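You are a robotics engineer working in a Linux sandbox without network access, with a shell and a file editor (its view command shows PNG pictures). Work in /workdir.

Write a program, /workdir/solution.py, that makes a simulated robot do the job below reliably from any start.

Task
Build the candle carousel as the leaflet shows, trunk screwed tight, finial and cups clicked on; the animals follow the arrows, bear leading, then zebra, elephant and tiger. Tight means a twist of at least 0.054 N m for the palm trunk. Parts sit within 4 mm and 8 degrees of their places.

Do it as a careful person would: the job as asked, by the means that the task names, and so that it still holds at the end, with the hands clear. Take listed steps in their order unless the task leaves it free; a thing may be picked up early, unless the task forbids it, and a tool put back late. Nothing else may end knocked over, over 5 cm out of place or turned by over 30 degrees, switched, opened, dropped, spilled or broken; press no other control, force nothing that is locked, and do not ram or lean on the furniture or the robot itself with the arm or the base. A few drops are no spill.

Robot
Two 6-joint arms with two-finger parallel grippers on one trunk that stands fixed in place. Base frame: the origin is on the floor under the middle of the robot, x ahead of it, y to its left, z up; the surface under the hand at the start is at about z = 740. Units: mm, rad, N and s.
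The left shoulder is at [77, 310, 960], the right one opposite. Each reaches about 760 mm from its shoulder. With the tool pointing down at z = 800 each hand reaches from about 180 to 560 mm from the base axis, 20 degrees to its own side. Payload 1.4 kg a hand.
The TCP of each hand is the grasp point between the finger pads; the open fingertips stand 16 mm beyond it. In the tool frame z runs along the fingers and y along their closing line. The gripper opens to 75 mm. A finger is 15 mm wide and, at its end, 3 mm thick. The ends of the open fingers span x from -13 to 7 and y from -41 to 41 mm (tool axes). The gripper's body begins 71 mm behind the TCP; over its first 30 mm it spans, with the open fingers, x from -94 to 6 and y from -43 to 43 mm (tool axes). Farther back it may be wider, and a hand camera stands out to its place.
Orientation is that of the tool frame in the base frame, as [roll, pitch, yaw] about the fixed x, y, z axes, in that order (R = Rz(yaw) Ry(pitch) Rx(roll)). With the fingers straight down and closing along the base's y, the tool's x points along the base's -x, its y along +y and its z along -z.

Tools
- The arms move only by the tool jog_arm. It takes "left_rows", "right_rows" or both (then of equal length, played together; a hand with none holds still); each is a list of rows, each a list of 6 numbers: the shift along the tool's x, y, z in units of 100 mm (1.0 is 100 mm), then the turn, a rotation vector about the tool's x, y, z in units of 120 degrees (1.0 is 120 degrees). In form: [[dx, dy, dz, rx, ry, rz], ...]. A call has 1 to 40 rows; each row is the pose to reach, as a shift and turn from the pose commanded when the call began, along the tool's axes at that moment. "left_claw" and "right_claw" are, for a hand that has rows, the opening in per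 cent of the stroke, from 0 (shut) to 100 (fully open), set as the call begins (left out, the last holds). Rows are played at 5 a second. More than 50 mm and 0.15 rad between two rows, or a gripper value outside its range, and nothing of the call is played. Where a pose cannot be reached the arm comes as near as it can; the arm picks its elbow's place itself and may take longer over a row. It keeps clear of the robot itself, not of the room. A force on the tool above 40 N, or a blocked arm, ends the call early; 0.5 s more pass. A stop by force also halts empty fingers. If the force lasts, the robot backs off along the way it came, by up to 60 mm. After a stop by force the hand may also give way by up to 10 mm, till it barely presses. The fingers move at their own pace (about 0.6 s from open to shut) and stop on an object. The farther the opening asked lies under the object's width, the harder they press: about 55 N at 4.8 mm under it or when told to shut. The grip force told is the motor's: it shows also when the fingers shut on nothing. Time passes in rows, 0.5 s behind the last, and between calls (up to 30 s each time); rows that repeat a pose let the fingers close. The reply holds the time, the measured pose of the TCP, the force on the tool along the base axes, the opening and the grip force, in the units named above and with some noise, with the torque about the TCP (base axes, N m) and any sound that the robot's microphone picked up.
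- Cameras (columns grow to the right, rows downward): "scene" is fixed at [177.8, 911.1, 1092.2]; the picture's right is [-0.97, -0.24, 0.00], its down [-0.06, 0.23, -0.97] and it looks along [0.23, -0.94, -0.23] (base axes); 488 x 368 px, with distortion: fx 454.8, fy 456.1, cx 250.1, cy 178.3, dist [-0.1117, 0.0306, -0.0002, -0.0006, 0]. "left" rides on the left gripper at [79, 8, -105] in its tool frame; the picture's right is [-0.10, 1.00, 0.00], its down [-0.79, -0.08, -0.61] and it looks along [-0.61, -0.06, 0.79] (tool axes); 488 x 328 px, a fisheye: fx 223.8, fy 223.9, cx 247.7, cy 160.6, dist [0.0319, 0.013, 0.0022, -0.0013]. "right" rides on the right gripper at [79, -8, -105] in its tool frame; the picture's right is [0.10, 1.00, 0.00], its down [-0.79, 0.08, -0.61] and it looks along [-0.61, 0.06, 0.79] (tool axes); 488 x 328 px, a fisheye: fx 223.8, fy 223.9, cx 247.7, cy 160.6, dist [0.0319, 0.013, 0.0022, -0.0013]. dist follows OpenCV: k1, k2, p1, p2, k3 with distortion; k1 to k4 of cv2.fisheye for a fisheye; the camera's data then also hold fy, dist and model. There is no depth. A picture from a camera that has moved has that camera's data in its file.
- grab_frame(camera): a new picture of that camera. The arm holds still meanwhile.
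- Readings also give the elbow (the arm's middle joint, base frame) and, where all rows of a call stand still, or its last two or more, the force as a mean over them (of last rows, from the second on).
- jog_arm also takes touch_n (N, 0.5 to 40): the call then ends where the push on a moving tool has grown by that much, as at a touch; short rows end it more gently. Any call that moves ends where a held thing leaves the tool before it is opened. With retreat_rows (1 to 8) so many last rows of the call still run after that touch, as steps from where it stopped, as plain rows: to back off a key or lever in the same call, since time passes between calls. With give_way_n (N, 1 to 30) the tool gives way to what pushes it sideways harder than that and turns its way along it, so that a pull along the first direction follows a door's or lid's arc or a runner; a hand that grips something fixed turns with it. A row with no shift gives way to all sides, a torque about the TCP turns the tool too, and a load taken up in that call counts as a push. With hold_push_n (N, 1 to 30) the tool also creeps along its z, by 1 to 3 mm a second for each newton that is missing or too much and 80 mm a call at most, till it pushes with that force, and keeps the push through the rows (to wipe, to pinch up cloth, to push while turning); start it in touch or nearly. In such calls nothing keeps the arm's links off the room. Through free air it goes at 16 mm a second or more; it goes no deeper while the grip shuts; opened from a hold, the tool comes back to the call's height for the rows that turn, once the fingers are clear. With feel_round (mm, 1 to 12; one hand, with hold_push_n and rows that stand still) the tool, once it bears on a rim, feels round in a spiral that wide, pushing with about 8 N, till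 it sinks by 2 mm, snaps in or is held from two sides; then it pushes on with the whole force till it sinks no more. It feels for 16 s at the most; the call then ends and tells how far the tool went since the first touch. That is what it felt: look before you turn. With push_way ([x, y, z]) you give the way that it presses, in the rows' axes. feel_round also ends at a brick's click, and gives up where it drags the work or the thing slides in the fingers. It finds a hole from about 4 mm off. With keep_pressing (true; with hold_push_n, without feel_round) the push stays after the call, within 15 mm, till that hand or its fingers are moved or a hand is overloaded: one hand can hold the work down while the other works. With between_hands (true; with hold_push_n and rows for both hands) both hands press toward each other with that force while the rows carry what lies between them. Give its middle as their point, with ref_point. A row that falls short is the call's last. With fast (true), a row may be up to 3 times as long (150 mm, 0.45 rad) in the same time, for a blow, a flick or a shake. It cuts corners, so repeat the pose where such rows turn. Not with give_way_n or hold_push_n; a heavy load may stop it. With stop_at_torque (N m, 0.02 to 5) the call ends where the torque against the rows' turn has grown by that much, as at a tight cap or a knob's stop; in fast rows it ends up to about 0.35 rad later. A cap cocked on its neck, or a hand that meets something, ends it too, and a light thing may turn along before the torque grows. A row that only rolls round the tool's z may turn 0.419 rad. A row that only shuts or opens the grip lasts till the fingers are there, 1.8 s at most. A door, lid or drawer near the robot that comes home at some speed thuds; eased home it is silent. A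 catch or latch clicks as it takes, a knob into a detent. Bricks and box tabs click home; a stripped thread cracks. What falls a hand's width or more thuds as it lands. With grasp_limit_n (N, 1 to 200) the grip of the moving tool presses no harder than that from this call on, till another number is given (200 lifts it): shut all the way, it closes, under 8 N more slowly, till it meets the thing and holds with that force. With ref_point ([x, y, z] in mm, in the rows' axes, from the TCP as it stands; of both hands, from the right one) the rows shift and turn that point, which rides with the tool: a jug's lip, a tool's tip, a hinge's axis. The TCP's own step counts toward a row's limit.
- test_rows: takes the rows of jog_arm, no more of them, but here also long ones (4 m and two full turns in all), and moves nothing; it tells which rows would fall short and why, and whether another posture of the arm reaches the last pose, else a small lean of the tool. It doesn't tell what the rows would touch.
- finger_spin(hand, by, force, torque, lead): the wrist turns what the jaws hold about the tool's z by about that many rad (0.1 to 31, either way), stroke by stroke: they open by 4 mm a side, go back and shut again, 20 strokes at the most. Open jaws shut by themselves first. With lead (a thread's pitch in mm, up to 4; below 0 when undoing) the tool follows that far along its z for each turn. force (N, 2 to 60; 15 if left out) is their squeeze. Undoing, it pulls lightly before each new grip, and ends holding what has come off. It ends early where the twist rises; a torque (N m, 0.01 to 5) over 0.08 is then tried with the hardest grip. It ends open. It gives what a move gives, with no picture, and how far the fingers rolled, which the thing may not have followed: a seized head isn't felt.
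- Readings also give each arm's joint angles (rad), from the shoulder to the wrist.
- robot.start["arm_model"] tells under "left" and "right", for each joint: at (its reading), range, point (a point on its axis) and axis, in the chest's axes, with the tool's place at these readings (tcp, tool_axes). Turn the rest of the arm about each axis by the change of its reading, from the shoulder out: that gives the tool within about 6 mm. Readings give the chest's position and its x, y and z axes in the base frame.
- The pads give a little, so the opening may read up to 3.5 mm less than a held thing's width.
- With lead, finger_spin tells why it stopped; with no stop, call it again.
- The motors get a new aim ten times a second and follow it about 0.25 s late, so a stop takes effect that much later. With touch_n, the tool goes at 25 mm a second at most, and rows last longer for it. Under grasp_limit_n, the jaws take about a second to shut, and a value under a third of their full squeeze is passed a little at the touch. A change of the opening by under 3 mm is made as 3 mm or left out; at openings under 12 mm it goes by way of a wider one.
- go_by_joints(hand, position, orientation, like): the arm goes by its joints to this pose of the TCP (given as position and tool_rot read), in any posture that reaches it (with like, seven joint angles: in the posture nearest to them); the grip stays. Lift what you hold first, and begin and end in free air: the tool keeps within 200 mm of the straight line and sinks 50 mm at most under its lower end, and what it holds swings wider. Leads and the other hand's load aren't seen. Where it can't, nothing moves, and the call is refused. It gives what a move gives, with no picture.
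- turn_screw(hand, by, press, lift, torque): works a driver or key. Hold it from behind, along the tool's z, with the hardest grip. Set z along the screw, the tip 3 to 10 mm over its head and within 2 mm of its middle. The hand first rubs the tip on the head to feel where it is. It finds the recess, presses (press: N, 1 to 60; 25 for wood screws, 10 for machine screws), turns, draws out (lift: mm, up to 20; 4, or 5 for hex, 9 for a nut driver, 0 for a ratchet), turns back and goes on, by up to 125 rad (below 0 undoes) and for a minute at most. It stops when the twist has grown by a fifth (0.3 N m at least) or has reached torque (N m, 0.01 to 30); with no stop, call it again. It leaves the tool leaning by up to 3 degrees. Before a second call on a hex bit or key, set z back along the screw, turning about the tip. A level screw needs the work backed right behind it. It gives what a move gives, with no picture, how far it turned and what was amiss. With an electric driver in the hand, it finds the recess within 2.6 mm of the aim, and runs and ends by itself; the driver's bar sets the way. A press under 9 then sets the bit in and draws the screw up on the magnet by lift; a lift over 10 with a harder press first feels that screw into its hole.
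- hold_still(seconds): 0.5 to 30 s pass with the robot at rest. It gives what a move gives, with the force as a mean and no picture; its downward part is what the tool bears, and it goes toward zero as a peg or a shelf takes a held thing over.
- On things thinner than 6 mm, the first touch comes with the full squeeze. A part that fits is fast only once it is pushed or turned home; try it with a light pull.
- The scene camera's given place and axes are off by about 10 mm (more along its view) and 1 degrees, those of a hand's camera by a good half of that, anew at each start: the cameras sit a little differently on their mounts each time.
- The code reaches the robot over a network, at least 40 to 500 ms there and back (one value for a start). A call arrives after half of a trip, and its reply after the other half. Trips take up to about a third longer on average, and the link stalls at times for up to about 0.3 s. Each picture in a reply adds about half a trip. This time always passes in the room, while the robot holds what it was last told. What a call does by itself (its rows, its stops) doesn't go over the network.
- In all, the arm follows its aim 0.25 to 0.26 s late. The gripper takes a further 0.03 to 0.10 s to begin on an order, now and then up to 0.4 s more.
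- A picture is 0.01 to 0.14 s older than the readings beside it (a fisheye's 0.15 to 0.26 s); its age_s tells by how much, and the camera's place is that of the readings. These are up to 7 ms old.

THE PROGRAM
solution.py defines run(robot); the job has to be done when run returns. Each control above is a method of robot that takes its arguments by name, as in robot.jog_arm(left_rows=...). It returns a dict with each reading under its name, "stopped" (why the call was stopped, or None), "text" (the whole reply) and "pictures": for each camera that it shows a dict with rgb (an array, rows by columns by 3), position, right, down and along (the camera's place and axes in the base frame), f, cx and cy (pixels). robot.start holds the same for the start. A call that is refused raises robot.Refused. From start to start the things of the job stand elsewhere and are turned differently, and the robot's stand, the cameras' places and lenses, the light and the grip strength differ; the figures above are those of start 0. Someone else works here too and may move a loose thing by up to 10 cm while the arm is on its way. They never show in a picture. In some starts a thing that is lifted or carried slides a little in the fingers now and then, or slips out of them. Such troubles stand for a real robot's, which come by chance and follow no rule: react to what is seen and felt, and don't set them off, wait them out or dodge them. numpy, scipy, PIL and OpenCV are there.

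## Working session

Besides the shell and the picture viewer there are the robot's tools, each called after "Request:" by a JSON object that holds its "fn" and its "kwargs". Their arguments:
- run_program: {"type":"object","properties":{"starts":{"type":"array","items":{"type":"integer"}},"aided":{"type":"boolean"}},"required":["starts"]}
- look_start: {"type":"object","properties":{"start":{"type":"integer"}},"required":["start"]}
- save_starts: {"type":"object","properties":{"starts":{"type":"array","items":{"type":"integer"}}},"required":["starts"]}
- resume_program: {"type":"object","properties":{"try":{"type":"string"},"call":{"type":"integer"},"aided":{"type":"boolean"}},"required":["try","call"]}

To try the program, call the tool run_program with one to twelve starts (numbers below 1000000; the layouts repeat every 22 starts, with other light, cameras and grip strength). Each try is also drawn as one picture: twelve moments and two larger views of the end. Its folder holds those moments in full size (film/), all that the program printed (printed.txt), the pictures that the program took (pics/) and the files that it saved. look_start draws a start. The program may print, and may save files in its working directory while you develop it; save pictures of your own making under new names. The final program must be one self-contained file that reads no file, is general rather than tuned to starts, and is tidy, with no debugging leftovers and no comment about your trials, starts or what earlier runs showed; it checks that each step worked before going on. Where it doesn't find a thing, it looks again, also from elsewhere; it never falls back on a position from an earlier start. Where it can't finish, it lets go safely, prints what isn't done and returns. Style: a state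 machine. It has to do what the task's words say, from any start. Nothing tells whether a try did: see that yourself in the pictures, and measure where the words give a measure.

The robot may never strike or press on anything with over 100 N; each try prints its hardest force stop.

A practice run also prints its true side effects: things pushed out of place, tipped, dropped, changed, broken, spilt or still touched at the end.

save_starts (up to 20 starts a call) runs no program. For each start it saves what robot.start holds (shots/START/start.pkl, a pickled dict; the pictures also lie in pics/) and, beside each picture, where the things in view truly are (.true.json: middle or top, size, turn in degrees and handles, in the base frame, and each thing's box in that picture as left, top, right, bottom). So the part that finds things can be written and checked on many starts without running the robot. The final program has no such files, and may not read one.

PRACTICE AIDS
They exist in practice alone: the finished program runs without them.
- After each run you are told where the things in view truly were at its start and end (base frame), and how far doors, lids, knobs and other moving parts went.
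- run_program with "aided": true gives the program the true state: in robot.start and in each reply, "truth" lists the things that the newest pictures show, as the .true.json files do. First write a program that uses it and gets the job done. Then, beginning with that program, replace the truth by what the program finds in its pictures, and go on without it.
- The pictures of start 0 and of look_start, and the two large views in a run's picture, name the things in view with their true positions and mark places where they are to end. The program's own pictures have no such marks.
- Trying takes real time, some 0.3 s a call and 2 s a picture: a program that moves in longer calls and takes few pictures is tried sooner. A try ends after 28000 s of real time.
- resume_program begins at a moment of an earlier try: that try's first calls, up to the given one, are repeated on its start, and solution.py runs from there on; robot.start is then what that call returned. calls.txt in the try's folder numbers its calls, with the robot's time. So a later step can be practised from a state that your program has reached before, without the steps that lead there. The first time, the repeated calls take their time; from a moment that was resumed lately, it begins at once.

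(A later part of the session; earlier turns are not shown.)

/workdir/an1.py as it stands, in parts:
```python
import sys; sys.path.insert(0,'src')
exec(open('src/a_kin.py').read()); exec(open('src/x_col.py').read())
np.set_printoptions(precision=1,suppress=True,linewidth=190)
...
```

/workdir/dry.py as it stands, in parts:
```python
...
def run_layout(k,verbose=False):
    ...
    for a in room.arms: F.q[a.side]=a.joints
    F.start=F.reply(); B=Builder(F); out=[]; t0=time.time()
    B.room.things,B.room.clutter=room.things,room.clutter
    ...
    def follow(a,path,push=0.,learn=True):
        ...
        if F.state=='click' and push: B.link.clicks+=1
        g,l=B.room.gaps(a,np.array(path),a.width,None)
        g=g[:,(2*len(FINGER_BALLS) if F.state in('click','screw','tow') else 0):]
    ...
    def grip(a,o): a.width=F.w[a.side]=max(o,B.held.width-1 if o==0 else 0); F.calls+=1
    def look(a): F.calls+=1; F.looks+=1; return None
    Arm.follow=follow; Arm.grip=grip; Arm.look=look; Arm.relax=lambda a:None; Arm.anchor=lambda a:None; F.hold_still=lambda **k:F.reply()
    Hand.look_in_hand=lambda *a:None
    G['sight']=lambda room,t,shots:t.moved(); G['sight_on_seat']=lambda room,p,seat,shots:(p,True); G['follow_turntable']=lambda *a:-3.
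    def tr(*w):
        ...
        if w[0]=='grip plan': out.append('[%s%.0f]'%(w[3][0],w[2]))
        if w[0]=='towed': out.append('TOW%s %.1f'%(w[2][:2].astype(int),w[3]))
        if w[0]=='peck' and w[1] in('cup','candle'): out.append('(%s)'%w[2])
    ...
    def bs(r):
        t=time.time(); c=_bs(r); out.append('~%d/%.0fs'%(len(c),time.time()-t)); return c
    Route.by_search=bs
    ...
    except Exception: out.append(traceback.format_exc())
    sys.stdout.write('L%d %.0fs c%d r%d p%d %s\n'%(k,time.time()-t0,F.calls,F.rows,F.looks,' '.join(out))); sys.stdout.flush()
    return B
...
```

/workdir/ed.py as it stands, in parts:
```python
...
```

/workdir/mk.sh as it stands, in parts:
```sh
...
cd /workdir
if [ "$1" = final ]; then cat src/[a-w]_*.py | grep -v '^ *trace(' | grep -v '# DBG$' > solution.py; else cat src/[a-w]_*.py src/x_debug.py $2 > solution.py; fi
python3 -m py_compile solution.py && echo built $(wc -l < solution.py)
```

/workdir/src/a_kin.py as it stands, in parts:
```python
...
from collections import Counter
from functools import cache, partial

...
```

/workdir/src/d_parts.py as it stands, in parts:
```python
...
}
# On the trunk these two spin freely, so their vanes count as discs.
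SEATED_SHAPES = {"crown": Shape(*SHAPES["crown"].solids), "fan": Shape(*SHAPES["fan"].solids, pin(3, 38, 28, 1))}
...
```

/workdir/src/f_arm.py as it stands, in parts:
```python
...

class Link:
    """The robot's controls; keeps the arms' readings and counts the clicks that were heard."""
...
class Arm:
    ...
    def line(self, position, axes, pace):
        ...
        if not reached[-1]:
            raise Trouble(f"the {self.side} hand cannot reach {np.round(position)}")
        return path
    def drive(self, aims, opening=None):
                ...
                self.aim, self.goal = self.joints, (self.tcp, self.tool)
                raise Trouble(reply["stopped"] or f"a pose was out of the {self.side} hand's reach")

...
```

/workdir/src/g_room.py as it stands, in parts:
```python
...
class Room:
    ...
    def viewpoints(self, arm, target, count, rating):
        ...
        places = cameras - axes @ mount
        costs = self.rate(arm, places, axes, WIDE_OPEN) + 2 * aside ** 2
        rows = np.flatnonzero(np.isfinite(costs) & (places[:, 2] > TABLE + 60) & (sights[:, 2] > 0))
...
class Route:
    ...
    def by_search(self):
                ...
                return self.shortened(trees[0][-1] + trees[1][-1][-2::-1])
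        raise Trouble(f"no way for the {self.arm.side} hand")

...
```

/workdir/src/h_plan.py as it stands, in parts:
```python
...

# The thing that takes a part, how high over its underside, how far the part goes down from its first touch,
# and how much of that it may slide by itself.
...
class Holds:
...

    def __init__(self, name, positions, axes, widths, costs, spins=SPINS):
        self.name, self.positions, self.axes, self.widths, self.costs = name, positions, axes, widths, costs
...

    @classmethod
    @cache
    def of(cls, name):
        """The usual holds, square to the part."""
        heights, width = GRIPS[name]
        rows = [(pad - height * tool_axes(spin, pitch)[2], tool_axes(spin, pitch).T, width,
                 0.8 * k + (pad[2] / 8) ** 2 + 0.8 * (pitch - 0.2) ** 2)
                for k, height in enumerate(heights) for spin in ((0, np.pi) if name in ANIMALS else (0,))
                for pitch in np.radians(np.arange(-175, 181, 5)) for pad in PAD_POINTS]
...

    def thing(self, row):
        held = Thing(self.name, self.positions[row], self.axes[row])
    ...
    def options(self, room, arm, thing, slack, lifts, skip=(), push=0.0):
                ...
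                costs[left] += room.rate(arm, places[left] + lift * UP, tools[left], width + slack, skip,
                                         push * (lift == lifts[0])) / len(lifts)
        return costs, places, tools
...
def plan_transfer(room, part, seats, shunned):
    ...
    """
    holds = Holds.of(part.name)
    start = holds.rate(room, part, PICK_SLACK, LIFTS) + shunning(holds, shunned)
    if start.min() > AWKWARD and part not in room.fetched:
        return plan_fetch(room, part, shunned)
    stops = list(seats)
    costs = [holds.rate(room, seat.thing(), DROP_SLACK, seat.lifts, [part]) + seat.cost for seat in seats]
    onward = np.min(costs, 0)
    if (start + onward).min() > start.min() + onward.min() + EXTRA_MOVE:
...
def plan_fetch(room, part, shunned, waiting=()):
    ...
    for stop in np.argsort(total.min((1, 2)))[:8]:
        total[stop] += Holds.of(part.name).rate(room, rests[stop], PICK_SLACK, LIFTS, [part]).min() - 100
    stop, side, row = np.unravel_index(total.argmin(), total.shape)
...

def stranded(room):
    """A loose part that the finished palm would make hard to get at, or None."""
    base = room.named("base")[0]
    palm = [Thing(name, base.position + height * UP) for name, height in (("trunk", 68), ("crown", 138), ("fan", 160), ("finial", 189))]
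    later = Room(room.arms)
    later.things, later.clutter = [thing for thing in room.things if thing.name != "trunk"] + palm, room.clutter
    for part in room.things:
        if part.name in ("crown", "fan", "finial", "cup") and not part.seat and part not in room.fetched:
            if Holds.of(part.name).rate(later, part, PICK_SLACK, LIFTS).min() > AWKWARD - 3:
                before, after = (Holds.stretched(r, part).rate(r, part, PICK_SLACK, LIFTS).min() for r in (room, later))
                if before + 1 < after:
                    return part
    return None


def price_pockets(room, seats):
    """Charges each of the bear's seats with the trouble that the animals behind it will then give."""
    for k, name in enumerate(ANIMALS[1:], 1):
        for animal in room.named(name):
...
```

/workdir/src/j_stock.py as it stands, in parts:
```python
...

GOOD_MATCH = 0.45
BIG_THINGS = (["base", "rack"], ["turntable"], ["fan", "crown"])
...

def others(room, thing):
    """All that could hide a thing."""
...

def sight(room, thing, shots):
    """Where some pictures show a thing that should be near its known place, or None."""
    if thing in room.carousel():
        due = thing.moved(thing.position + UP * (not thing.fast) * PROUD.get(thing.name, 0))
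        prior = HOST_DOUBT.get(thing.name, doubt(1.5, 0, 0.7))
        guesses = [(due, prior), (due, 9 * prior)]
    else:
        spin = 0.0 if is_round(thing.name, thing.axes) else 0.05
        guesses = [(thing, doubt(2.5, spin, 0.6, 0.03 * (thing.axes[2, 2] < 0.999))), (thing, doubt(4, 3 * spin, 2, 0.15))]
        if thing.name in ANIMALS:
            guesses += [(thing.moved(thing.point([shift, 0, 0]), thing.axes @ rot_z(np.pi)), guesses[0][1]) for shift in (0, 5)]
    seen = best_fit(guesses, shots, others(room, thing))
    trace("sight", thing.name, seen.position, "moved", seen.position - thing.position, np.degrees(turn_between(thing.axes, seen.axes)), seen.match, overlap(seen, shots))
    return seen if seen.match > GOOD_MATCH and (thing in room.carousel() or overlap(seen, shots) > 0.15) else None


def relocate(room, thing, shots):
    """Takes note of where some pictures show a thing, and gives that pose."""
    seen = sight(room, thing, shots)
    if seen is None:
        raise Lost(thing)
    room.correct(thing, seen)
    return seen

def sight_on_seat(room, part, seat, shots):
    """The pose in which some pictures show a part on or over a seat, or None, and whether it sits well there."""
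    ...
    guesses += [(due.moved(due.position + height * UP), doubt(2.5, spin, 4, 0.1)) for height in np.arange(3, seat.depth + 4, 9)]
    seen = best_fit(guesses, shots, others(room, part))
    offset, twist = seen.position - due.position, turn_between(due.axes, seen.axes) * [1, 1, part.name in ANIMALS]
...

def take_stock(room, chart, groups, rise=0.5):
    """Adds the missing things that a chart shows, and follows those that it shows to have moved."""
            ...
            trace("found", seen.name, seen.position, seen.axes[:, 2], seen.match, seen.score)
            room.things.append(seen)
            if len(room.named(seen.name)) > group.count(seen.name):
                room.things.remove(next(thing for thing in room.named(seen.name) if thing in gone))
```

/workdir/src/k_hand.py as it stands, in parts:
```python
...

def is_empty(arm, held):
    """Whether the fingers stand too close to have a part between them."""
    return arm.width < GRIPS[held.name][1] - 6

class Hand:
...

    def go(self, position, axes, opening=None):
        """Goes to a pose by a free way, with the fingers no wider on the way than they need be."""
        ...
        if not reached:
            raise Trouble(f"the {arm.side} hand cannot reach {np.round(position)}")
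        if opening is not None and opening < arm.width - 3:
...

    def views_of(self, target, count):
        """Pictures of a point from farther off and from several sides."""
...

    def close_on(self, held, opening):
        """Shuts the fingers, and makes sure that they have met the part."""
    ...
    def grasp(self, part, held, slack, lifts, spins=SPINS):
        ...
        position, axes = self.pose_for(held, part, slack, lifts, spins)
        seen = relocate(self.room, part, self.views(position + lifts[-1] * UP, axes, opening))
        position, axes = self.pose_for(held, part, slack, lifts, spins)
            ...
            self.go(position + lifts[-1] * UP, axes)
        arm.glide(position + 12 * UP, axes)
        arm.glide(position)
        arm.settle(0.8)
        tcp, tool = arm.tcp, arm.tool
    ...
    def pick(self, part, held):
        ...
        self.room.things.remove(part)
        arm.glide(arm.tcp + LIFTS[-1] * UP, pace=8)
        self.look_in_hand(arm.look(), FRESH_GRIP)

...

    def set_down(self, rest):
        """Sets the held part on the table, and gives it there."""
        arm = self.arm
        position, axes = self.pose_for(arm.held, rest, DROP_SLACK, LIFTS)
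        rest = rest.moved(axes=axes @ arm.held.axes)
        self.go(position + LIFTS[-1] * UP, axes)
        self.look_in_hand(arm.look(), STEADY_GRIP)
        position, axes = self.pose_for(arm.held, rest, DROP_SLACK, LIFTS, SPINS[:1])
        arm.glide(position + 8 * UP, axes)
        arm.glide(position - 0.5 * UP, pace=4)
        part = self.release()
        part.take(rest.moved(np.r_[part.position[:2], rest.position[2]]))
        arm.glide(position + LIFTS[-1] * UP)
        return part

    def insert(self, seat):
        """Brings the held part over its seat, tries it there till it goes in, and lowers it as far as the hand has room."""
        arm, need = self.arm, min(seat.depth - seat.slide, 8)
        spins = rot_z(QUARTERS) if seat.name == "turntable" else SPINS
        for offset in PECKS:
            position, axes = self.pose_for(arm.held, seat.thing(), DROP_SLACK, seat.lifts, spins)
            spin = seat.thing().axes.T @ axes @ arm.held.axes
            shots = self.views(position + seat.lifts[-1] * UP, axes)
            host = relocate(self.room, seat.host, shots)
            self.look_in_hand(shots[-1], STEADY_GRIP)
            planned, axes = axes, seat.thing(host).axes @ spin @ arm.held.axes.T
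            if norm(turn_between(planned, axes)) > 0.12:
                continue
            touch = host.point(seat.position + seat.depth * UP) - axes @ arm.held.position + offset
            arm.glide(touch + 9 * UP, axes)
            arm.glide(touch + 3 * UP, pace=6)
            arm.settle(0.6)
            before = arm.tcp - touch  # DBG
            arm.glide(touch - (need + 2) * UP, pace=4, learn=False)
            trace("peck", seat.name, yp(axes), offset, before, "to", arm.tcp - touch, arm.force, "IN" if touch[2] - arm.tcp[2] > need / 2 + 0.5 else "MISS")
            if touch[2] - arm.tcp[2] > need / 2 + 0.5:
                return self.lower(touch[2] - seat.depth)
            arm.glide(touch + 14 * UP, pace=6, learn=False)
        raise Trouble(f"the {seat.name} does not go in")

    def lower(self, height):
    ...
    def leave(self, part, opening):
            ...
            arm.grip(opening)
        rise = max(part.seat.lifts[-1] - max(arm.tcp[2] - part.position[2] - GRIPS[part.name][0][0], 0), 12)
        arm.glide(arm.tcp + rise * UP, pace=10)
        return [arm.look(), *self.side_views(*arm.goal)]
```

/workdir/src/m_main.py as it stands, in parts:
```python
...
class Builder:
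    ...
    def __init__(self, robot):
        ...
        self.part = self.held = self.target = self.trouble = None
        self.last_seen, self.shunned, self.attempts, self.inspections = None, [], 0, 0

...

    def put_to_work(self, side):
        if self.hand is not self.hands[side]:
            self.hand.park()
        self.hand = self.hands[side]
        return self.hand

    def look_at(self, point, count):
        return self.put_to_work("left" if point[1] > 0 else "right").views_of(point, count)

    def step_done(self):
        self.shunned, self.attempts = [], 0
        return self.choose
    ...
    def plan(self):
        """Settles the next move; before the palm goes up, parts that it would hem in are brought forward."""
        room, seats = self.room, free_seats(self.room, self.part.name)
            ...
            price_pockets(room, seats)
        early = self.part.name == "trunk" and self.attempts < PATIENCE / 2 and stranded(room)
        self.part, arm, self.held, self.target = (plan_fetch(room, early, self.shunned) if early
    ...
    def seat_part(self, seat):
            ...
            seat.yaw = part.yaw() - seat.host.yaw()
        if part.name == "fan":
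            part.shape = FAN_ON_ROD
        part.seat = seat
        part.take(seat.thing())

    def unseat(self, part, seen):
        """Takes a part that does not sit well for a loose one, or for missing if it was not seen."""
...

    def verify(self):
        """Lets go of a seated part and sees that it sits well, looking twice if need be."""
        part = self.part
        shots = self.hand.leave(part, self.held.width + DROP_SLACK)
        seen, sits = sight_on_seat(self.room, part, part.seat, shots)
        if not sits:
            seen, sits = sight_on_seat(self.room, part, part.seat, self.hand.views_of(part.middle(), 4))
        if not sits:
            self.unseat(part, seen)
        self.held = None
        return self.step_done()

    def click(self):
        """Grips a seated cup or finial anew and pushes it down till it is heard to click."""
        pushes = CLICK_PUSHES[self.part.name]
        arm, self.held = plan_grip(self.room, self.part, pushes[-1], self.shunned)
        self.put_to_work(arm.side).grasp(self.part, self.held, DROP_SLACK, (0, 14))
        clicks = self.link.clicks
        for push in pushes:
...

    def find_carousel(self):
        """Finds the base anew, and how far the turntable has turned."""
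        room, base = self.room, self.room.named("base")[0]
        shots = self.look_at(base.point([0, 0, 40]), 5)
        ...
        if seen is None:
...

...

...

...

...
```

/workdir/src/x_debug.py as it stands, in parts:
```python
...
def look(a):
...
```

```bash
cd /workdir && export OMP_NUM_THREADS=1; python3 - <<'E'
from ed import *
f='j_stock.py'
sub(f,'GOOD_MATCH = 0.45','GOOD_MATCH, CLEAR_MATCH = 0.42, 0.56')
between(f,'def others(room','def relocate','''def sight(room, thing, shots):
    """Where some pictures show a thing that should be near its known place, or None.

    A loose part has to match clearly, unless a search has already found nothing better.
    """
    if thing in room.carousel():
        due = thing.moved(thing.position + UP * (not thing.fast) * PROUD.get(thing.name, 0))
        prior = HOST_DOUBT.get(thing.name, doubt(1.5, 0, 0.7))
        guesses = [(due, prior), (due, 9 * prior)]
    else:
        spin = 0.0 if is_round(thing.name, thing.axes) else 0.05
        guesses = [(thing, doubt(2.5, spin, 0.6, 0.03 * (thing.axes[2, 2] < 0.999))), (thing, doubt(4, 3 * spin, 2, 0.15))]
        if thing.name in ANIMALS:
            guesses += [(thing.moved(thing.point([shift, 0, 0]), thing.axes @ rot_z(np.pi)), guesses[0][1]) for shift in (0, 5)]
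        if thing.name in FOLDS:
            guesses += [(thing.moved(axes=thing.axes @ rot_z(way * 2 / FOLDS[thing.name])), doubt(2.5, 0.1, 0.6)) for way in (-1, 1)]
    seen = best_fit(guesses, shots, room.others(thing))
    trace("sight", thing.name, seen.position, "moved", seen.position - thing.position, np.degrees(turn_between(thing.axes, seen.axes)), seen.match, seen.evidence)
    return seen if seen.match > (GOOD_MATCH if thing.sought or thing in room.carousel() else CLEAR_MATCH) else None


''')
sub(f,'others(room, part)','room.others(part)')
sub(f,'''def sight_on_seat(''','''def align(room, shot, thing, seen):
    """Shifts a picture's camera so that the picture shows a thing where other pictures do."""
    before, shot.doubt = shot.doubt, np.zeros((3, 3))
    shown = fit(seen, [shot], doubt(3.0), room.others(thing))
    trace("aligned", shot.side, seen.position - shown.position, shown.match, shown.evidence)
    if shown.match > GOOD_MATCH:
        shot.place = shot.place + seen.position - shown.position
    shot.doubt = 0.3 * shown.covariance[:3, :3] if shown.match > GOOD_MATCH else before


def sight_on_seat(''')
sub(f,'''def take_stock(room, chart, groups, rise=0.5):''','''def take_stock(room, chart, groups, rise=0.5):''')
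sub(f,'''            room.things.append(seen)
''','''            seen.sought = room.clutter is not None
            room.things.append(seen)
''')

f='h_plan.py'
sub(f,'''# The thing that takes a part''','''# A fallen animal is stood up by its ends: the height, the middle and the length at which they are gripped.
END_GRIPS = {"bear": (24, 3.0, 38.5), "zebra": (6, 0.0, 30.0), "elephant": (20, 2.5, 39.5), "tiger": (26, 1.7, 41.0)}

# The thing that takes a part''')
between(f,'''    def __init__(self, name, positions, axes, widths, costs, spins=SPINS):''','''    @classmethod
    def stretched''','''    def __init__(self, name, positions, axes, widths, costs, spins=SPINS, spare=1.0):
        self.name, self.positions, self.axes, self.widths, self.costs = name, positions, axes, widths, costs
        self.spins, self.spare = spins[:1] if name in ANIMALS else spins, spare

    @classmethod
    @cache
    def of(cls, name, fallen=False):
        """The usual holds, square to the part."""
        heights, width = GRIPS[name]
        grips = [(height * UP, spin, width, 0.8 * k) for k, height in enumerate(heights)
                 for spin in ((0, np.pi) if name in ANIMALS else (0,))]
        if fallen:
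            height, middle, length = END_GRIPS[name]
            grips += [(np.array([middle, 0, height]), spin, length, 0.0) for spin in (-np.pi / 2, np.pi / 2)]
        rows = [(pad - point @ tool_axes(spin, pitch), tool_axes(spin, pitch).T, width,
                 cost + (pad[2] / 8) ** 2 + 0.8 * (pitch - 0.2) ** 2)
                for point, spin, width, cost in grips for pitch in np.radians(np.arange(-175, 181, 5)) for pad in PAD_POINTS]
        holds = cls(name, *map(np.array, zip(*rows)))
        balls = np.array([hand_balls("right", width + 5) for width in holds.widths])
        gaps = SHAPES[name].distance(((balls[..., :3] - holds.positions[:, None]) @ holds.axes - UP).reshape(-1, 3))
        return holds.only((gaps.reshape(len(rows), -1) > balls[..., 3] * 1.2).all(1))

    @classmethod
    def at(cls, part):
        """The usual holds for a part as it rests."""
        return cls.of(part.name, part.name in ANIMALS and part.axes[2, 2] < 0.7)

''')
between(f,'''    @classmethod
    def single''','    def thing(self, row)','''    @classmethod
    def single(cls, held, spins=SPINS, leans=(0.0,)):
        """One settled hold; the part may get to its place with some leans about the fingers' closing line."""
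        ones = np.ones(len(leans))
        return cls(held.name, np.outer(ones, held.position), rot_y(np.array(leans)) @ held.axes, held.width * ones,
                   80 * np.abs(leans), spins, spare=0.0)

''')
sub(f,'push * (lift == lifts[0])) / len(lifts)','push * (lift == lifts[0]), self.spare) / len(lifts)')
sub(f,'''    holds = Holds.of(part.name)
    start = holds.rate(room, part, PICK_SLACK, LIFTS) + shunning(holds, shunned)
    if start.min() > AWKWARD and part not in room.fetched:
        return plan_fetch(room, part, shunned)
    stops = list(seats)
    costs = [holds.rate(room, seat.thing(), DROP_SLACK, seat.lifts, [part]) + seat.cost for seat in seats]
''','''    holds = Holds.at(part)
    start = holds.rate(room, part, PICK_SLACK, LIFTS) + shunning(holds, shunned)
    if start.min() > AWKWARD and (part not in room.fetched or np.isinf(start.min())):
        return plan_fetch(room, part, shunned)
    stops, by_ends = list(seats), np.where(holds.widths > GRIPS[part.name][1], np.inf, 0)
    costs = [holds.rate(room, seat.thing(), DROP_SLACK, seat.lifts, [part]) + seat.cost + by_ends for seat in seats]
''')
sub(f,'total[stop] += Holds.of(part.name).rate','total[stop] += Holds.at(part).rate')
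between(f,'def stranded(room)','def price_pockets','''def stranded(room):
    """A loose part that the carousel will make hard to get at by the time that its turn comes, or None."""
    base, later = room.named("base")[0], Room(room.arms)
    later.clutter, built = room.clutter, []
    for name, height, names in (("turntable", 34, (*ANIMALS, "trunk")), ("trunk", 68, ("crown",)), ("crown", 138, ("fan",)),
                                ("fan", 160, ("finial",)), ("finial", 189, ("cup", "candle"))):
        built.append(Thing(name, base.position + height * UP, shape=MANNED_TURNTABLE if name == "turntable" else None))
        later.things = built + [thing for thing in room.things if thing.name not in [other.name for other in built]]
        for part in room.things:
            if part.name in names and not part.seat and part not in room.fetched:
                if Holds.at(part).rate(later, part, PICK_SLACK, LIFTS).min() > AWKWARD - 3:
                    before, after = (Holds.stretched(r, part).rate(r, part, PICK_SLACK, LIFTS).min() for r in (room, later))
                    if before + 1 < after:
                        return part
    return None


''')
sub('d_parts.py','''# On the trunk these''','''MANNED_TURNTABLE = Shape(rod(54, DISC_TOP, plain=True), rod(46, 48, plain=True))
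# On the trunk these''')

f='f_arm.py'
sub(f,'''class Link:''','''class OutOfReach(Trouble):
    """A hand has no way to a pose."""


class Link:''')
sub(f,'raise Trouble(f"the {self.side} hand cannot reach','raise OutOfReach(f"the {self.side} hand cannot reach')
sub(f,'''raise Trouble(reply["stopped"] or f"a pose was out of the {self.side} hand's reach")''','''raise Trouble(reply["stopped"]) if reply["stopped"] else OutOfReach(f"the {self.side} hand fell short")''')
sub('g_room.py','raise Trouble(f"no way for','raise OutOfReach(f"no way for')

f='k_hand.py'
sub(f,'''

def is_empty''','''SEAT_LEANS = (0.0, -0.04, 0.04)   # by which a part may be off the upright as it is put in or set down, rad
DROP_LEANS = (*SEAT_LEANS, -0.1, 0.1, -0.2, 0.2)
ARMS_APART = 2.5 ** 2 * np.eye(3)   # the doubt about one hand's pictures in the other's frame


def is_empty''')
sub(f,'raise Trouble(f"the {arm.side} hand cannot reach','raise OutOfReach(f"the {arm.side} hand cannot reach')
sub(f,'''    def go(self, position''','''    def partner(self):
        return Hand(self.room.arms[self.arm is self.room.arms[0]], self.room)

    def go(self, position''')
between(f,'    def views_of(','    def close_on','''    def views_of(self, target, count, rating):
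        """Pictures of a point from farther off and from several sides."""
        shots = []
        for position, axes in self.room.viewpoints(self.arm, target, count, rating):
            with suppress(OutOfReach):
                self.go(position, axes, WIDE_OPEN)
                shots.append(self.arm.look())
        return shots

    def overview(self, target, count, thing=None):
        """Pictures of a point from above, and so that little hides a thing there."""
        def rating(cameras):
            hidden = self.room.hidden_share(cameras, thing, target, self.room.others(thing)) if thing else 0
            return np.abs(norm(cameras - target) - 220) / 50 + 8 * np.maximum(0.7 - unit(cameras - target)[:, 2], 0) + 8 * hidden

        return self.views_of(target, count, rating)

    def watch(self, worker, host=None):
        """Pictures from the side of what the other hand holds, and of the thing that is to take it."""
        room, load = self.room, worker.load()
        target = (load.position + load.middle()) / 2

        def rating(cameras):
            sights = unit(cameras - target)
            hidden = room.hidden_share(cameras, load, target, room.things)
            hidden += room.hidden_share(cameras, host, target, room.others(host)) if host else 0
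            return norm(cameras - target) / 50 + 5 * sights[:, 2] ** 2 + 4 * (1 - np.abs(sights @ worker.tool[:, 1])) + 7 * hidden

        shots = self.views_of(target, 2 if host else 1, rating)
        self.park()
        for shot in shots:
            trace("watched from", norm(shot.place - target), unit(shot.place - target) @ worker.tool, "elev", np.degrees(np.arcsin(unit(shot.place - target)[2])))
            shot.covered |= hand_mask(shot, worker, 3, [np.sign((shot.place - worker.tcp) @ worker.tool[:, 1])])
            shot.doubt = ARMS_APART
        return shots

    def pose_for(self, held, thing, slack, lifts, spins=SPINS, leans=(0.0,), like=None):
        """The handiest pose in which the hand has a part, held so, at a place; if need be, much like some axes."""
        costs, places, tools = Holds.single(held, spins, leans).options(self.room, self.arm, thing, slack, lifts)
        if not np.isfinite(costs.min()):
            raise Trouble(f"no room for the {self.arm.side} hand at the {thing.name}")
        best = np.unravel_index((costs + (0 if like is None else 10 * norm(norm(tools - like)))).argmin(), costs.shape)
        return places[best], tools[best]

    def over(self, position, axes, least, width):
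        """The lowest place over a pose, but at least so high, where the hand has ample room; else the roomiest."""
        arm, more = self.arm, np.arange(0, 41, 8.0)
        places = arm.within_reach(position + np.outer(least + more, UP), axes[None])
        joints, reached = arm.solve(places, axes[None])
        gaps = self.room.gaps(arm, joints, width)[0].min(1)
        return places[np.where(np.logical_and.accumulate(reached & (gaps > 1)), gaps.clip(0, 11) - more / 20, -9).argmax()]

    def rise(self, least):
        self.arm.glide(self.over(self.arm.tcp, self.arm.goal[1], least, self.arm.width), pace=9)

    def look_in_hand(self, shot, prior, watched=()):
        """Finds how the held part sits in the fingers, from the hand's own picture and those of the other hand."""
        held, to_room = self.arm.held, np.kron(np.eye(2), shot.tool)
        due, gripped = (pose.moved(shot.tcp + shot.tool @ pose.position, shot.tool @ pose.axes) for pose in (held, held.gripped))
        loose = linalg.block_diag(shot.doubt, 0.03 ** 2 * np.outer(due.axes[:, 2], due.axes[:, 2]) * (held.name in FOLDS))
        guesses = [(due, SLID_GRIP if watched else prior), (gripped, SLID_GRIP), (due, 3 * SLID_GRIP)]
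        seen = best_fit([(pose, to_room @ spread @ to_room.T + loose) for pose, spread in guesses], [shot, *watched],
                        self.room.things, shot.tcp + 6 * shot.tool[:, 2])
        trace("in hand", self.arm.width, (seen.position - due.position) @ shot.tool, np.degrees(turn_between(due.axes, seen.axes)) @ shot.tool, seen.match, "views", len(watched), "total", (seen.position - gripped.position) @ shot.tool, np.degrees(turn_between(gripped.axes, seen.axes)) @ shot.tool[:, 1])
        if seen.match > GOOD_MATCH:
            held.take(seen.moved((seen.position - shot.tcp) @ shot.tool, shot.tool.T @ seen.axes))

''')
between(f,'        seen = relocate(self.room, part, self.views','        arm.glide(position + 12 * UP','''        shots = self.views(self.over(position, axes, lifts[-1], opening), axes, opening)
        seen = relocate(self.room, part, shots)
        if not part.seat and fit(seen, shots[-1:], doubt(1.0), self.room.others(part)).match < 0.7 * seen.match:
            raise Lost(part)
        position, axes = self.pose_for(held, part, slack, lifts, spins, like=axes)
        position = position + seen.position - part.position
        if norm(turn_between(axes, arm.goal[1])) > 0.1 or norm((position - arm.tcp)[:2]) > 6:
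            self.go(self.over(position, axes, lifts[-1], opening), axes)
''')
sub(f,'''        arm.glide(position + 12 * UP, axes)
        arm.glide(position)
''','''        arm.glide(arm.within_reach(position + lifts[-1] * UP, axes), axes)
        arm.glide(position, pace=9)
''')
sub(f,'''        return seen

    def pick''','''        held.gripped = held.moved()
        return seen

    def pick''')
sub(f,'''        arm.glide(arm.tcp + LIFTS[-1] * UP, pace=8)
''','''        self.rise(LIFTS[-1])
''')
between(f,'    def set_down(self, rest)','            touch = host.point','''    def set_down(self, rest):
        """Sets the held part on the table, and gives it there."""
        arm = self.arm
        position, axes = self.pose_for(arm.held, rest, DROP_SLACK, LIFTS, leans=DROP_LEANS)
        self.go(arm.within_reach(position + LIFTS[-1] * UP, axes), axes)
        self.look_in_hand(arm.look(), STEADY_GRIP, self.partner().watch(arm))
        with suppress(Trouble):
            position, axes = self.pose_for(arm.held, rest, DROP_SLACK, LIFTS, leans=DROP_LEANS, like=axes)
        if norm(turn_between(axes, arm.goal[1])) > 0.25:
            self.go(arm.within_reach(position + LIFTS[-1] * UP, axes), axes)
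        load = arm.held.moved(position + axes @ arm.held.position, axes @ arm.held.axes)
        position = position + (rest.bounds()[0][2] - load.bounds()[0][2]) * UP
        arm.glide(arm.within_reach(position + 10 * UP, axes), axes)
        arm.glide(arm.within_reach(position - 0.5 * UP, axes), pace=4)
        part = self.release()
        righted = turn(np.cross(part.axes[:, 2], rest.axes[:, 2])) @ part.axes
        part.take(rest.moved(np.r_[part.position[:2], rest.position[2]], righted))
        self.rise(LIFTS[-1])
        return part

    def measure_over(self, host, position, axes):
        """Holds the part over the thing that is to take it, finds how it sits, and gives that thing as seen."""
        shots = self.views(self.arm.within_reach(position, axes), axes)
        watched = self.partner().watch(self.arm, host)
        seen = sight(self.room, host, shots) or relocate(self.room, host, watched)
        self.room.correct(host, seen)
        for shot in watched:
            align(self.room, shot, host, seen)
        shots[-1].doubt = seen.covariance[:3, :3]
        self.look_in_hand(shots[-1], STEADY_GRIP, watched)
        return seen

    def insert(self, seat):
        """Brings the held part over its seat, tries it there till it goes in, and lowers it as far as the hand has room."""
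        arm, need = self.arm, min(seat.depth - seat.slide, 8)
        spins = rot_z(QUARTERS) if seat.name == "turntable" else SPINS
        for offset in PECKS:
            position, planned = self.pose_for(arm.held, seat.thing(), DROP_SLACK, seat.lifts, spins, SEAT_LEANS)
            host = self.measure_over(seat.host, position + seat.lifts[-1] * UP, planned)
            spins = rot_z(QUARTERS) if seat.name == "turntable" else SPINS
            axes = self.pose_for(arm.held, seat.thing(host), DROP_SLACK, seat.lifts, spins, SEAT_LEANS, planned)[1]
            if norm(turn_between(planned, axes)) > 0.12:
                continue
''')
sub(f,'''            spins = rot_z(QUARTERS) if seat.name == "turntable" else SPINS
            axes =''','''            axes =''')
sub(f,'arm.glide(touch + 9 * UP, axes)','arm.glide(arm.within_reach(touch + 9 * UP, axes), axes)')
sub(f,'arm.glide(touch + 14 * UP, pace=6','arm.glide(arm.within_reach(touch + 14 * UP, axes), pace=6')
sub(f,'''        rise = max(part.seat.lifts[-1] - max(arm.tcp[2] - part.position[2] - GRIPS[part.name][0][0], 0), 12)
        arm.glide(arm.tcp + rise * UP, pace=10)
''','''        self.rise(max(part.seat.lifts[-1] - max(arm.tcp[2] - part.position[2] - GRIPS[part.name][0][0], 0), 12))
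''')
sub('a_kin.py','from functools','from contextlib import suppress\nfrom functools')

f='m_main.py'
between(f,'    def put_to_work','    def step_done','''    def put_to_work(self, side):
        self.hand = self.hands[side]
        self.hand.partner().park()
        return self.hand

    def look_at(self, point, count, thing=None):
        return self.put_to_work("left" if point[1] > 0 else "right").overview(point, count, thing)

''')
sub(f,'before the palm goes up, parts that it would hem in are brought forward','as the carousel grows, parts that it would hem in are brought forward')
sub(f,'early = self.part.name == "trunk" and','early = self.part.name in ("turntable", "trunk") and')
sub(f,'''        if part.name == "fan":
            part.shape = FAN_ON_ROD
        part.seat = seat
''','''        part.seat, part.shape = seat, SEATED_SHAPES.get(part.name, part.shape)
''')
between(f,'    def verify(self)','    def click','''    def verify(self):
        """Lets go of a seated part and sees that it sits well."""
        shots = self.hand.leave(self.part, self.held.width + DROP_SLACK)
        return self.step_done() if sight_on_seat(self.room, self.part, self.part.seat, shots)[1] else self.look_again

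    def look_again(self):
        """Looks from more sides at a part that may not sit well; if it does not, it counts as loose, or as missing."""
        part = self.part
        seen, sits = sight_on_seat(self.room, part, part.seat, self.look_at(part.middle(), 4, part))
        if sits:
            return self.step_done()
        part.seat, part.fast, part.shape = None, False, SHAPES[part.name]
        if seen is None:
            raise Lost(part)
        part.take(seen)
        raise Trouble(f"the {part.name} does not sit well")

''')
between(f,'    def unseat','    def verify','')
sub(f,'self.shunned, self.attempts = [], 0','self.held, self.shunned, self.attempts = None, [], 0')
between(f,'    def find_carousel','    def recover','''    def find_carousel(self):
        self.picture_carousel()
        return self.choose

    def picture_carousel(self):
        """Finds the base anew, and how far the turntable has turned; gives the pictures."""
        room, base = self.room, self.room.named("base")[0]
        shots = self.look_at(base.point([0, 0, 40]), 5)
        loose = [thing for thing in room.things if thing not in room.carousel()]
        seen = sight(room, base, shots) or next(iter(Chart(shots, base.position[:2] - 230, base.position[:2] + 230).find(["base"], loose)), None)
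        if seen is None:
            raise Lost(base)
        room.correct(base, seen.moved(axes=rot_z(base.yaw() + wrap(seen.yaw() - base.yaw(), np.pi / 2))))
        for turntable in room.named("turntable"):
            if turntable.seat:
                follow_turntable(room, shots)
                guesses = [(turntable.moved(axes=rot_z(angle) @ turntable.axes), doubt(1, 0.1, 0.6)) for angle in (0, -0.3, 0.3, -0.6, 0.6)]
                room.correct(turntable, best_fit(guesses, shots, room.others(turntable)))
        return shots

''')
between(f,'    def free_hand','        done = Counter','''    def free_hand(self):
        """Sets a held part down where that is easiest, as it hangs if need be, or opens the fingers."""
        room, arm = self.room, self.hand.arm
        if arm.held:
            rests = rests_for(room, self.part) + [self.part]
            askew = rests_for(room, self.part, [arm.load().axes])
            costs = [Holds.single(arm.held, leans=DROP_LEANS).options(room, arm, rest, DROP_SLACK, LIFTS)[0].min()
                     + norm(rest.position - arm.tcp) / 100 + 5 * (rest.axes[2, 2] < 0.9) + 30 * (rest in askew) for rest in rests + askew]
            self.hand.set_down((rests + askew)[np.argmin(costs)])
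        elif self.held and arm.width < self.held.width + 3:
            arm.relax()
            arm.grip(self.held.width + DROP_SLACK)

    def inspect(self):
        """Looks the finished carousel over for parts that have come out of their seats."""
        if self.unchecked is None:
            shots = self.picture_carousel()
            self.unchecked = [part for part in self.room.carousel() if part.name in (*ANIMALS, "candle")
                              and not sight_on_seat(self.room, part, part.seat, shots)[1]]
        if not self.unchecked:
            return self.finish
        self.part = self.unchecked.pop()
        return self.look_again

    def finish(self):
        """Takes the hands clear, and tells what is left undone."""
        for step in (self.free_hand, self.hand.partner().park, self.hand.park) if self.room.clutter else ():
            try:
                step()
            except Trouble as trouble:
                print(f"finish: {trouble}")
''')
sub(f,'self.last_seen, self.shunned, self.attempts, self.inspections = None, [], 0, 0','self.last_seen, self.unchecked, self.shunned, self.attempts = None, None, [], 0')
sub('x_debug.py','insert verify click','insert verify look_again click')
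sub('x_debug.py',"sh.held=a.load() if a.held else None","sh.held=next((b.load() for b in X.B.room.arms if b.held),None); w=[(b.tcp,b.tool,b.width) for b in X.B.room.arms if b.held]")
sub('x_debug.py',"slack=sh.slack,held=","slack=sh.slack,worker=w,held=")
sub('x_debug.py',"if k not in('shape','seat')}","if k not in('shape','seat','gripped')}")
sub('/workdir/dry.py','insert verify click','insert verify look_again click')
sub('/workdir/dry.py',"    Hand.look_in_hand=lambda *a:None\n","""    Hand.look_in_hand=lambda *a:None; G['align']=lambda *a:None; G['hand_mask']=lambda *a:False; G['best_fit']=lambda g,*a:g[0][0]
    def seen(t): s=t.moved(); s.match=1; s.covariance=np.eye(6); return s
    G['fit']=lambda t,*a:seen(t)
""")
sub('/workdir/dry.py',"G['sight']=lambda room,t,shots:t.moved()","G['sight']=lambda room,t,shots:seen(t)")
sub('/workdir/dry.py',"def look(a): F.calls+=1; F.looks+=1; return None","""def look(a):
        F.calls+=1; F.looks+=1
        class S: covered=False; place=a.tcp+a.tool@MOUNT[a.side][0]
        return S""")
sub('/workdir/dry.py',"        if w[0]=='towed'","        if w[0]=='watched from': out.append('w%d/%d/%d'%(w[1],w[4],np.degrees(np.arccos(abs(w[2][1])))))\n        if w[0]=='towed'")
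E
time python3 dry.py 8 1
```

```text
L8 41s c805 r2850 p273 colR2/3 w219/3/3 w279/16/44 turR1/1 ~4/0s ~3/0s w219/3/58 w219/1/9 beaR2/15 ~3/0s w170/5/84 w169/5/38 zebR1/1 ~5/0s w220/6/9 w219/3/53 FETCH:eleL5(w15 h4) w280/15/33 eleL0/7r w350/20/21 eleR0/1 ~4/0s ~3/0s w350/26/73 w219/23/29 tigR0/1 ~5/0s ~4/1s w219/16/33 w219/13/89 truL0/0 ~3/0s w170/5/10 w169/5/48 croR2/4 ~4/0s ~3/0s w219/5/25 w219/16/43 fanR2/3 w219/3/3 w279/16/43 finR2/3 ~3/0s w170/6/60 w169/6/32 [r1] cupL2/3 ~4/0s w280/20/35 w280/16/28 (-49/55) [r3] cupR3/4 ~4/0s ~5/0s w219/3/26 w219/13/15 (50/54) [r3] cupL2/6 ~3/0s ~4/0s w220/13/13 w279/48/88 (80/-39) [r4] ~3/1s cupL3/16r ~3/0s w169/18/69 cupR2/4 w280/17/61 w350/35/36 (-79/-40) [r4] canL1/1 ~3/0s ~3/0s ~3/0s w170/22/26 w279/18/41 (-49/55) ~3/0s canR0/1 ~3/0s ~3/0s w279/16/36 w219/13/13 (40/54) ~3/0s canL1/2 ~5/0s w280/13/13 w220/26/70 (-99/65) ~3/0s canR1/2 ~4/1s ~3/0s ~3/0s ~3/0s w280/26/70 w279/19/33 (-69/-19) ~4/0s ~3/0s ~4/0s ~4/0s ***the carousel is built***
L1 30s c803 r2752 p273 colR2/3 ~3/0s w219/5/8 w219/6/44 FETCH:tigR7(w45 h10) w219/20/28 turR1/2 w220/6/29 w219/6/29 beaR1/8 ~6/1s ~4/0s w220/6/27 w219/1/81 zebR1/1 ~3/0s ~3/0s w219/3/29 w219/1/10 eleL1/2 ~3/0s w219/22/56 w169/15/15 tigR2/4 w280/20/50 w219/22/23 truL0/1 w169/5/11 w170/3/42 croR2/4 ~3/0s w219/3/7 w219/1/32 fanR2/3 ~4/0s w220/3/7 w219/1/32 finL4/6 w169/5/19 w170/3/42 [r2] cupL4/6 w219/15/40 w219/3/19 (-40/55) [r4] ~3/0s cupR2/3 w219/3/8 w279/16/35 (39/55) [r4] ~3/0s [r2] ~3/0s TOW[-38 -32] 1.0 FETCH:cupL10(w30 h10) w220/3/58 cupR2/5 ~5/1s w350/3/83 w349/3/26 (-91/-40) [r4] cupL3/9 ~3/0s w279/16/17 w280/3/88 (-91/60) [r5] ~4/0s canL1/1 ~4/0s ~3/0s w219/5/14 w280/22/34 (-41/60) ~3/0s canR0/1 w219/1/9 w279/16/41 (28/60) canL1/4 ~4/0s ~4/0s w219/1/15 w220/5/78 (-81/65) canR1/5 w280/26/79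 w349/35/37 (78/65) ***the carousel is built***
real	1m11.400s
user	1m10.952s
sys	0m0.331s
```

```bash
cd /workdir && export OMP_NUM_THREADS=1; python3 - <<'E'
from ed import *
sub('k_hand.py','return norm(cameras - target) / 50 + 5 * sights[:, 2] ** 2 + 4 * (1 - np.abs(sights @ worker.tool[:, 1])) + 7 * hidden','''askew = 1 - np.abs(sights @ worker.tool[:, 1])
            return norm(cameras - target) / 60 + 10 * (sights[:, 2] - 0.3) ** 2 + 4 * askew + 7 * hidden''')
sub('g_room.py','costs = self.rate(arm, places, axes, WIDE_OPEN) + 2 * aside ** 2','costs = self.rate(arm, places, axes, WIDE_OPEN) + 2 * aside ** 2 + np.maximum(TABLE + 140 - places[:, 2], 0) / 30')
sub('/workdir/dry.py',"out.append('w%d/%d/%d'%(w[1],w[4],np.degrees(np.arccos(abs(w[2][1])))))","W.append((w[1],w[4],np.degrees(np.arccos(abs(w[2][1])))))")
sub('/workdir/dry.py',"B=Builder(F); out=[];","B=Builder(F); out=[]; W=[]; NS=[];")
sub('/workdir/dry.py',"out.append('~%d/%.0fs'%(len(c),time.time()-t))","NS.append(time.time()-t)")
sub('/workdir/dry.py',"    sys.stdout.write('L%d","    out.append('| watch n%d %s search n%d max%.0fs'%(len(W),np.percentile(W,[10,50,90],0).T.astype(int).tolist(),len(NS),max(NS+[0])))\n    sys.stdout.write('L%d")
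E
timeout 560 python3 dry.py 0 2 3 4 5 6 7 9 10 11 12 13 2>&1 | sed 's/ ([0-9-]*\/[0-9-]*)//g'
```

```text
L0 31s c784 r2689 p265 colR2/3 turR1/1 beaL1/10 zebR4/5 eleL0/1 tigR0/1 truL0/1 croR2/3 fanR2/3 finL4/17r finL2/4 [r1] cupL2/3 [r3] cupR2/4 [r3] cupR2/5 [r4] cupL2/13r cupR2/5 [r4] canL0/1 canR0/1 canL1/3 canR2/3 ***the carousel is built*** | watch n38 [[170, 280, 350], [6, 16, 26], [18, 30, 62]] search n22 max0s
L2 33s c799 r2760 p273 colR1/3 turR1/1 FETCH:beaL2(w15 h2) beaR1/6 zebR0/1 eleR1/1 tigR0/1 truR0/0 croR2/3 fanR2/3 FETCH:finL3(w30 h4) finL4/5 <gap-11 b152 row2/3 pick views.side_views.go fan> [r1] cupR2/5 [r3] cupL2/3 [r4] cupL2/13r cupR2/5 [r4] cupR2/6 [r5] canL1/1 canR1/1 canR2/4 canL1/5 ***the carousel is built*** | watch n39 [[220, 280, 294], [6, 15, 20], [17, 31, 69]] search n26 max1s
L3 28s c820 r2716 p279 colR1/3 turR1/1 beaL1/14 zebR1/1 eleR1/1 tigL0/8r tigR1/2 truR0/1 croR2/4 fanR2/3 FETCH:finL6(w30 h8) finL3/4 [r2] cupL2/3 [r4] cupR3/4 [r4] [r2] TOW[-61 -51] 1.0 cupR2/5 [r4] cupL5/18r cupR2/5 [r4] canL1/1 canR0/1 canR1/3 canL1/4 ***the carousel is built*** | watch n39 [[220, 280, 294], [6, 16, 21], [17, 31, 64]] search n20 max1s
L4 33s c839 r2738 p283 colR2/3 turR1/2 beaR1/7 zebR1/1 eleR0/2 tigR1/3 truL0/1 croR2/4 fanR2/3 FETCH:finR4(w27 h3) finL2/12r finR1/1 [r2] cupL2/3 [r4] cupR2/3 [r4] [r2] TOW[-68 -57] 1.0 cupL2/14r cupR2/6 [r5] FETCH:cupL4(w21 h3) cupR3/6 [r4] canL0/1 canR0/1 canL1/4 canR1/5 ***the carousel is built*** | watch n40 [[219, 280, 350], [6, 16, 20], [14, 36, 77]] search n17 max1s
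L5 27s c776 r2503 p267 colR2/3 turR1/2 beaR0/6 zebR1/1 eleR1/3 tigL1/1 truL0/1 croR2/4 fanR2/3 finL4/16r finL2/3 [r2] cupL4/5 [r4] cupR2/4 [r4] [r2] TOW[-38 -32] 1.0 cupL3/8 [r6] cupR3/8 [r5] canL1/1 canR0/1 canL1/3 canR1/5 ***the carousel is built*** | watch n37 [[220, 279, 280], [6, 16, 26], [17, 32, 74]] search n20 max0s
L6 28s c781 r2538 p266 colR2/3 turR1/1 beaR1/22 zebR1/8r zebR0/1 eleR0/1 tigL1/8r tigR0/1 truL0/0 croR2/3 fanR2/3 finL5/7 [r1] cupR3/4 [r3] cupL2/3 [r4] cupR2/6 [r4] cupL3/8 [r5] canL0/1 canR0/1 canL1/3 canR2/3 ***the carousel is built*** | watch n38 [[219, 279, 349], [6, 16, 27], [16, 31, 61]] search n21 max0s
L7 43s c798 r2733 p270 colR2/3 turR1/1 beaL1/13 zebR0/1 eleR0/1 tigR0/8r tigL0/2 truL0/0 croR2/3 fanR2/3 FETCH:finL2(w24 h3) finR2/3 [r1] cupL2/3 [r4] cupR2/3 [r3] cupR3/8 [r4] cupL2/13r cupR2/5 [r5] canL1/1 canR0/1 canR2/3 canL1/3 ***the carousel is built*** | watch n39 [[219, 280, 280], [5, 16, 26], [18, 32, 64]] search n30 max2s
L9 39s c775 r2650 p267 colR2/3 turR1/2 beaR1/6 zebR0/1 eleR1/2 tigR1/2 truR0/1 croR2/3 fanR2/3 FETCH:finL3(w30 h4) finL2/4 [r1] cupR3/6 [r3] cupL2/3 [r4] cupL2/14r cupR2/6 [r5] cupR2/6 [r5] canL0/1 canR0/1 canL1/4 canR1/3 ***the carousel is built*** | watch n38 [[219, 280, 350], [6, 15, 20], [16, 33, 76]] search n24 max1s
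L10 35s c731 r2480 p254 colR2/3 turR1/1 beaR0/8 zebR0/1 eleL3/4 tigL1/2 truL0/0 croR2/4 fanR2/3 finR3/5 [r1] cupL3/4 [r3] cupR2/4 [r3] cupL2/6 [r4] cupR4/8 [r4] canL1/1 canR0/1 canR1/2 canL1/4 ***the carousel is built*** | watch n36 [[219, 279, 280], [6, 16, 20], [18, 33, 52]] search n28 max1s
L11 40s c760 r2699 p258 colR2/3 turR1/1 beaR1/19 zebR1/2 FETCH:eleL2(w15 h2) eleR1/2 tigR4/5 truL0/0 croR2/4 fanR2/3 finR3/15r finL2/3 [r1] cupL2/3 [r3] cupR3/5 [r3] cupR5/8 [r3] cupL2/5 [r3] canL1/1 canR1/2 canR1/2 canR1/2 ***the carousel is built*** | watch n38 [[219, 280, 349], [11, 16, 20], [20, 36, 69]] search n38 max1s
L12 32s c724 r2510 p251 colR1/3 turR1/1 beaL3/8 zebR0/1 eleR1/1 tigR1/2 truR0/0 croR2/3 fanR2/3 finL2/4 [r1] cupL2/3 [r4] cupR4/6 [r3] cupR3/8 [r4] cupR3/7 [r4] canL1/1 canR0/1 canR1/3 canL1/3 ***the carousel is built*** | watch n36 [[195, 280, 349], [9, 15, 20], [17, 29, 79]] search n35 max1s
L13 34s c788 r2704 p271 colR2/3 turR1/1 beaR0/14 zebR0/1 FETCH:eleR6(w42 h9) eleR1/2 tigR0/1 truR0/0 croR2/3 fanR2/3 finL4/16r finL2/3 [r1] cupL2/3 <gap-3 b116 row21/25 pick views.side_views.go base> [r3] cupR2/6 [r3] cupL2/13r cupR2/5 [r4] cupR4/8 [r4] canL0/1 canR0/1 canR1/2 canR1/3 ***the carousel is built*** | watch n39 [[219, 279, 349], [6, 16, 20], [14, 37, 82]] search n20 max3s
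```

```bash
cd /workdir && sed -i 's/g,l=B.room.gaps(a,np.array(path),a.width,None)/g,l=B.room.gaps(a,np.array(path),a.width,None,more=B.room.other_arm(a))/' dry.py && cat opt.json && ./mk.sh dbg
```

```text
{}
built 2606
```

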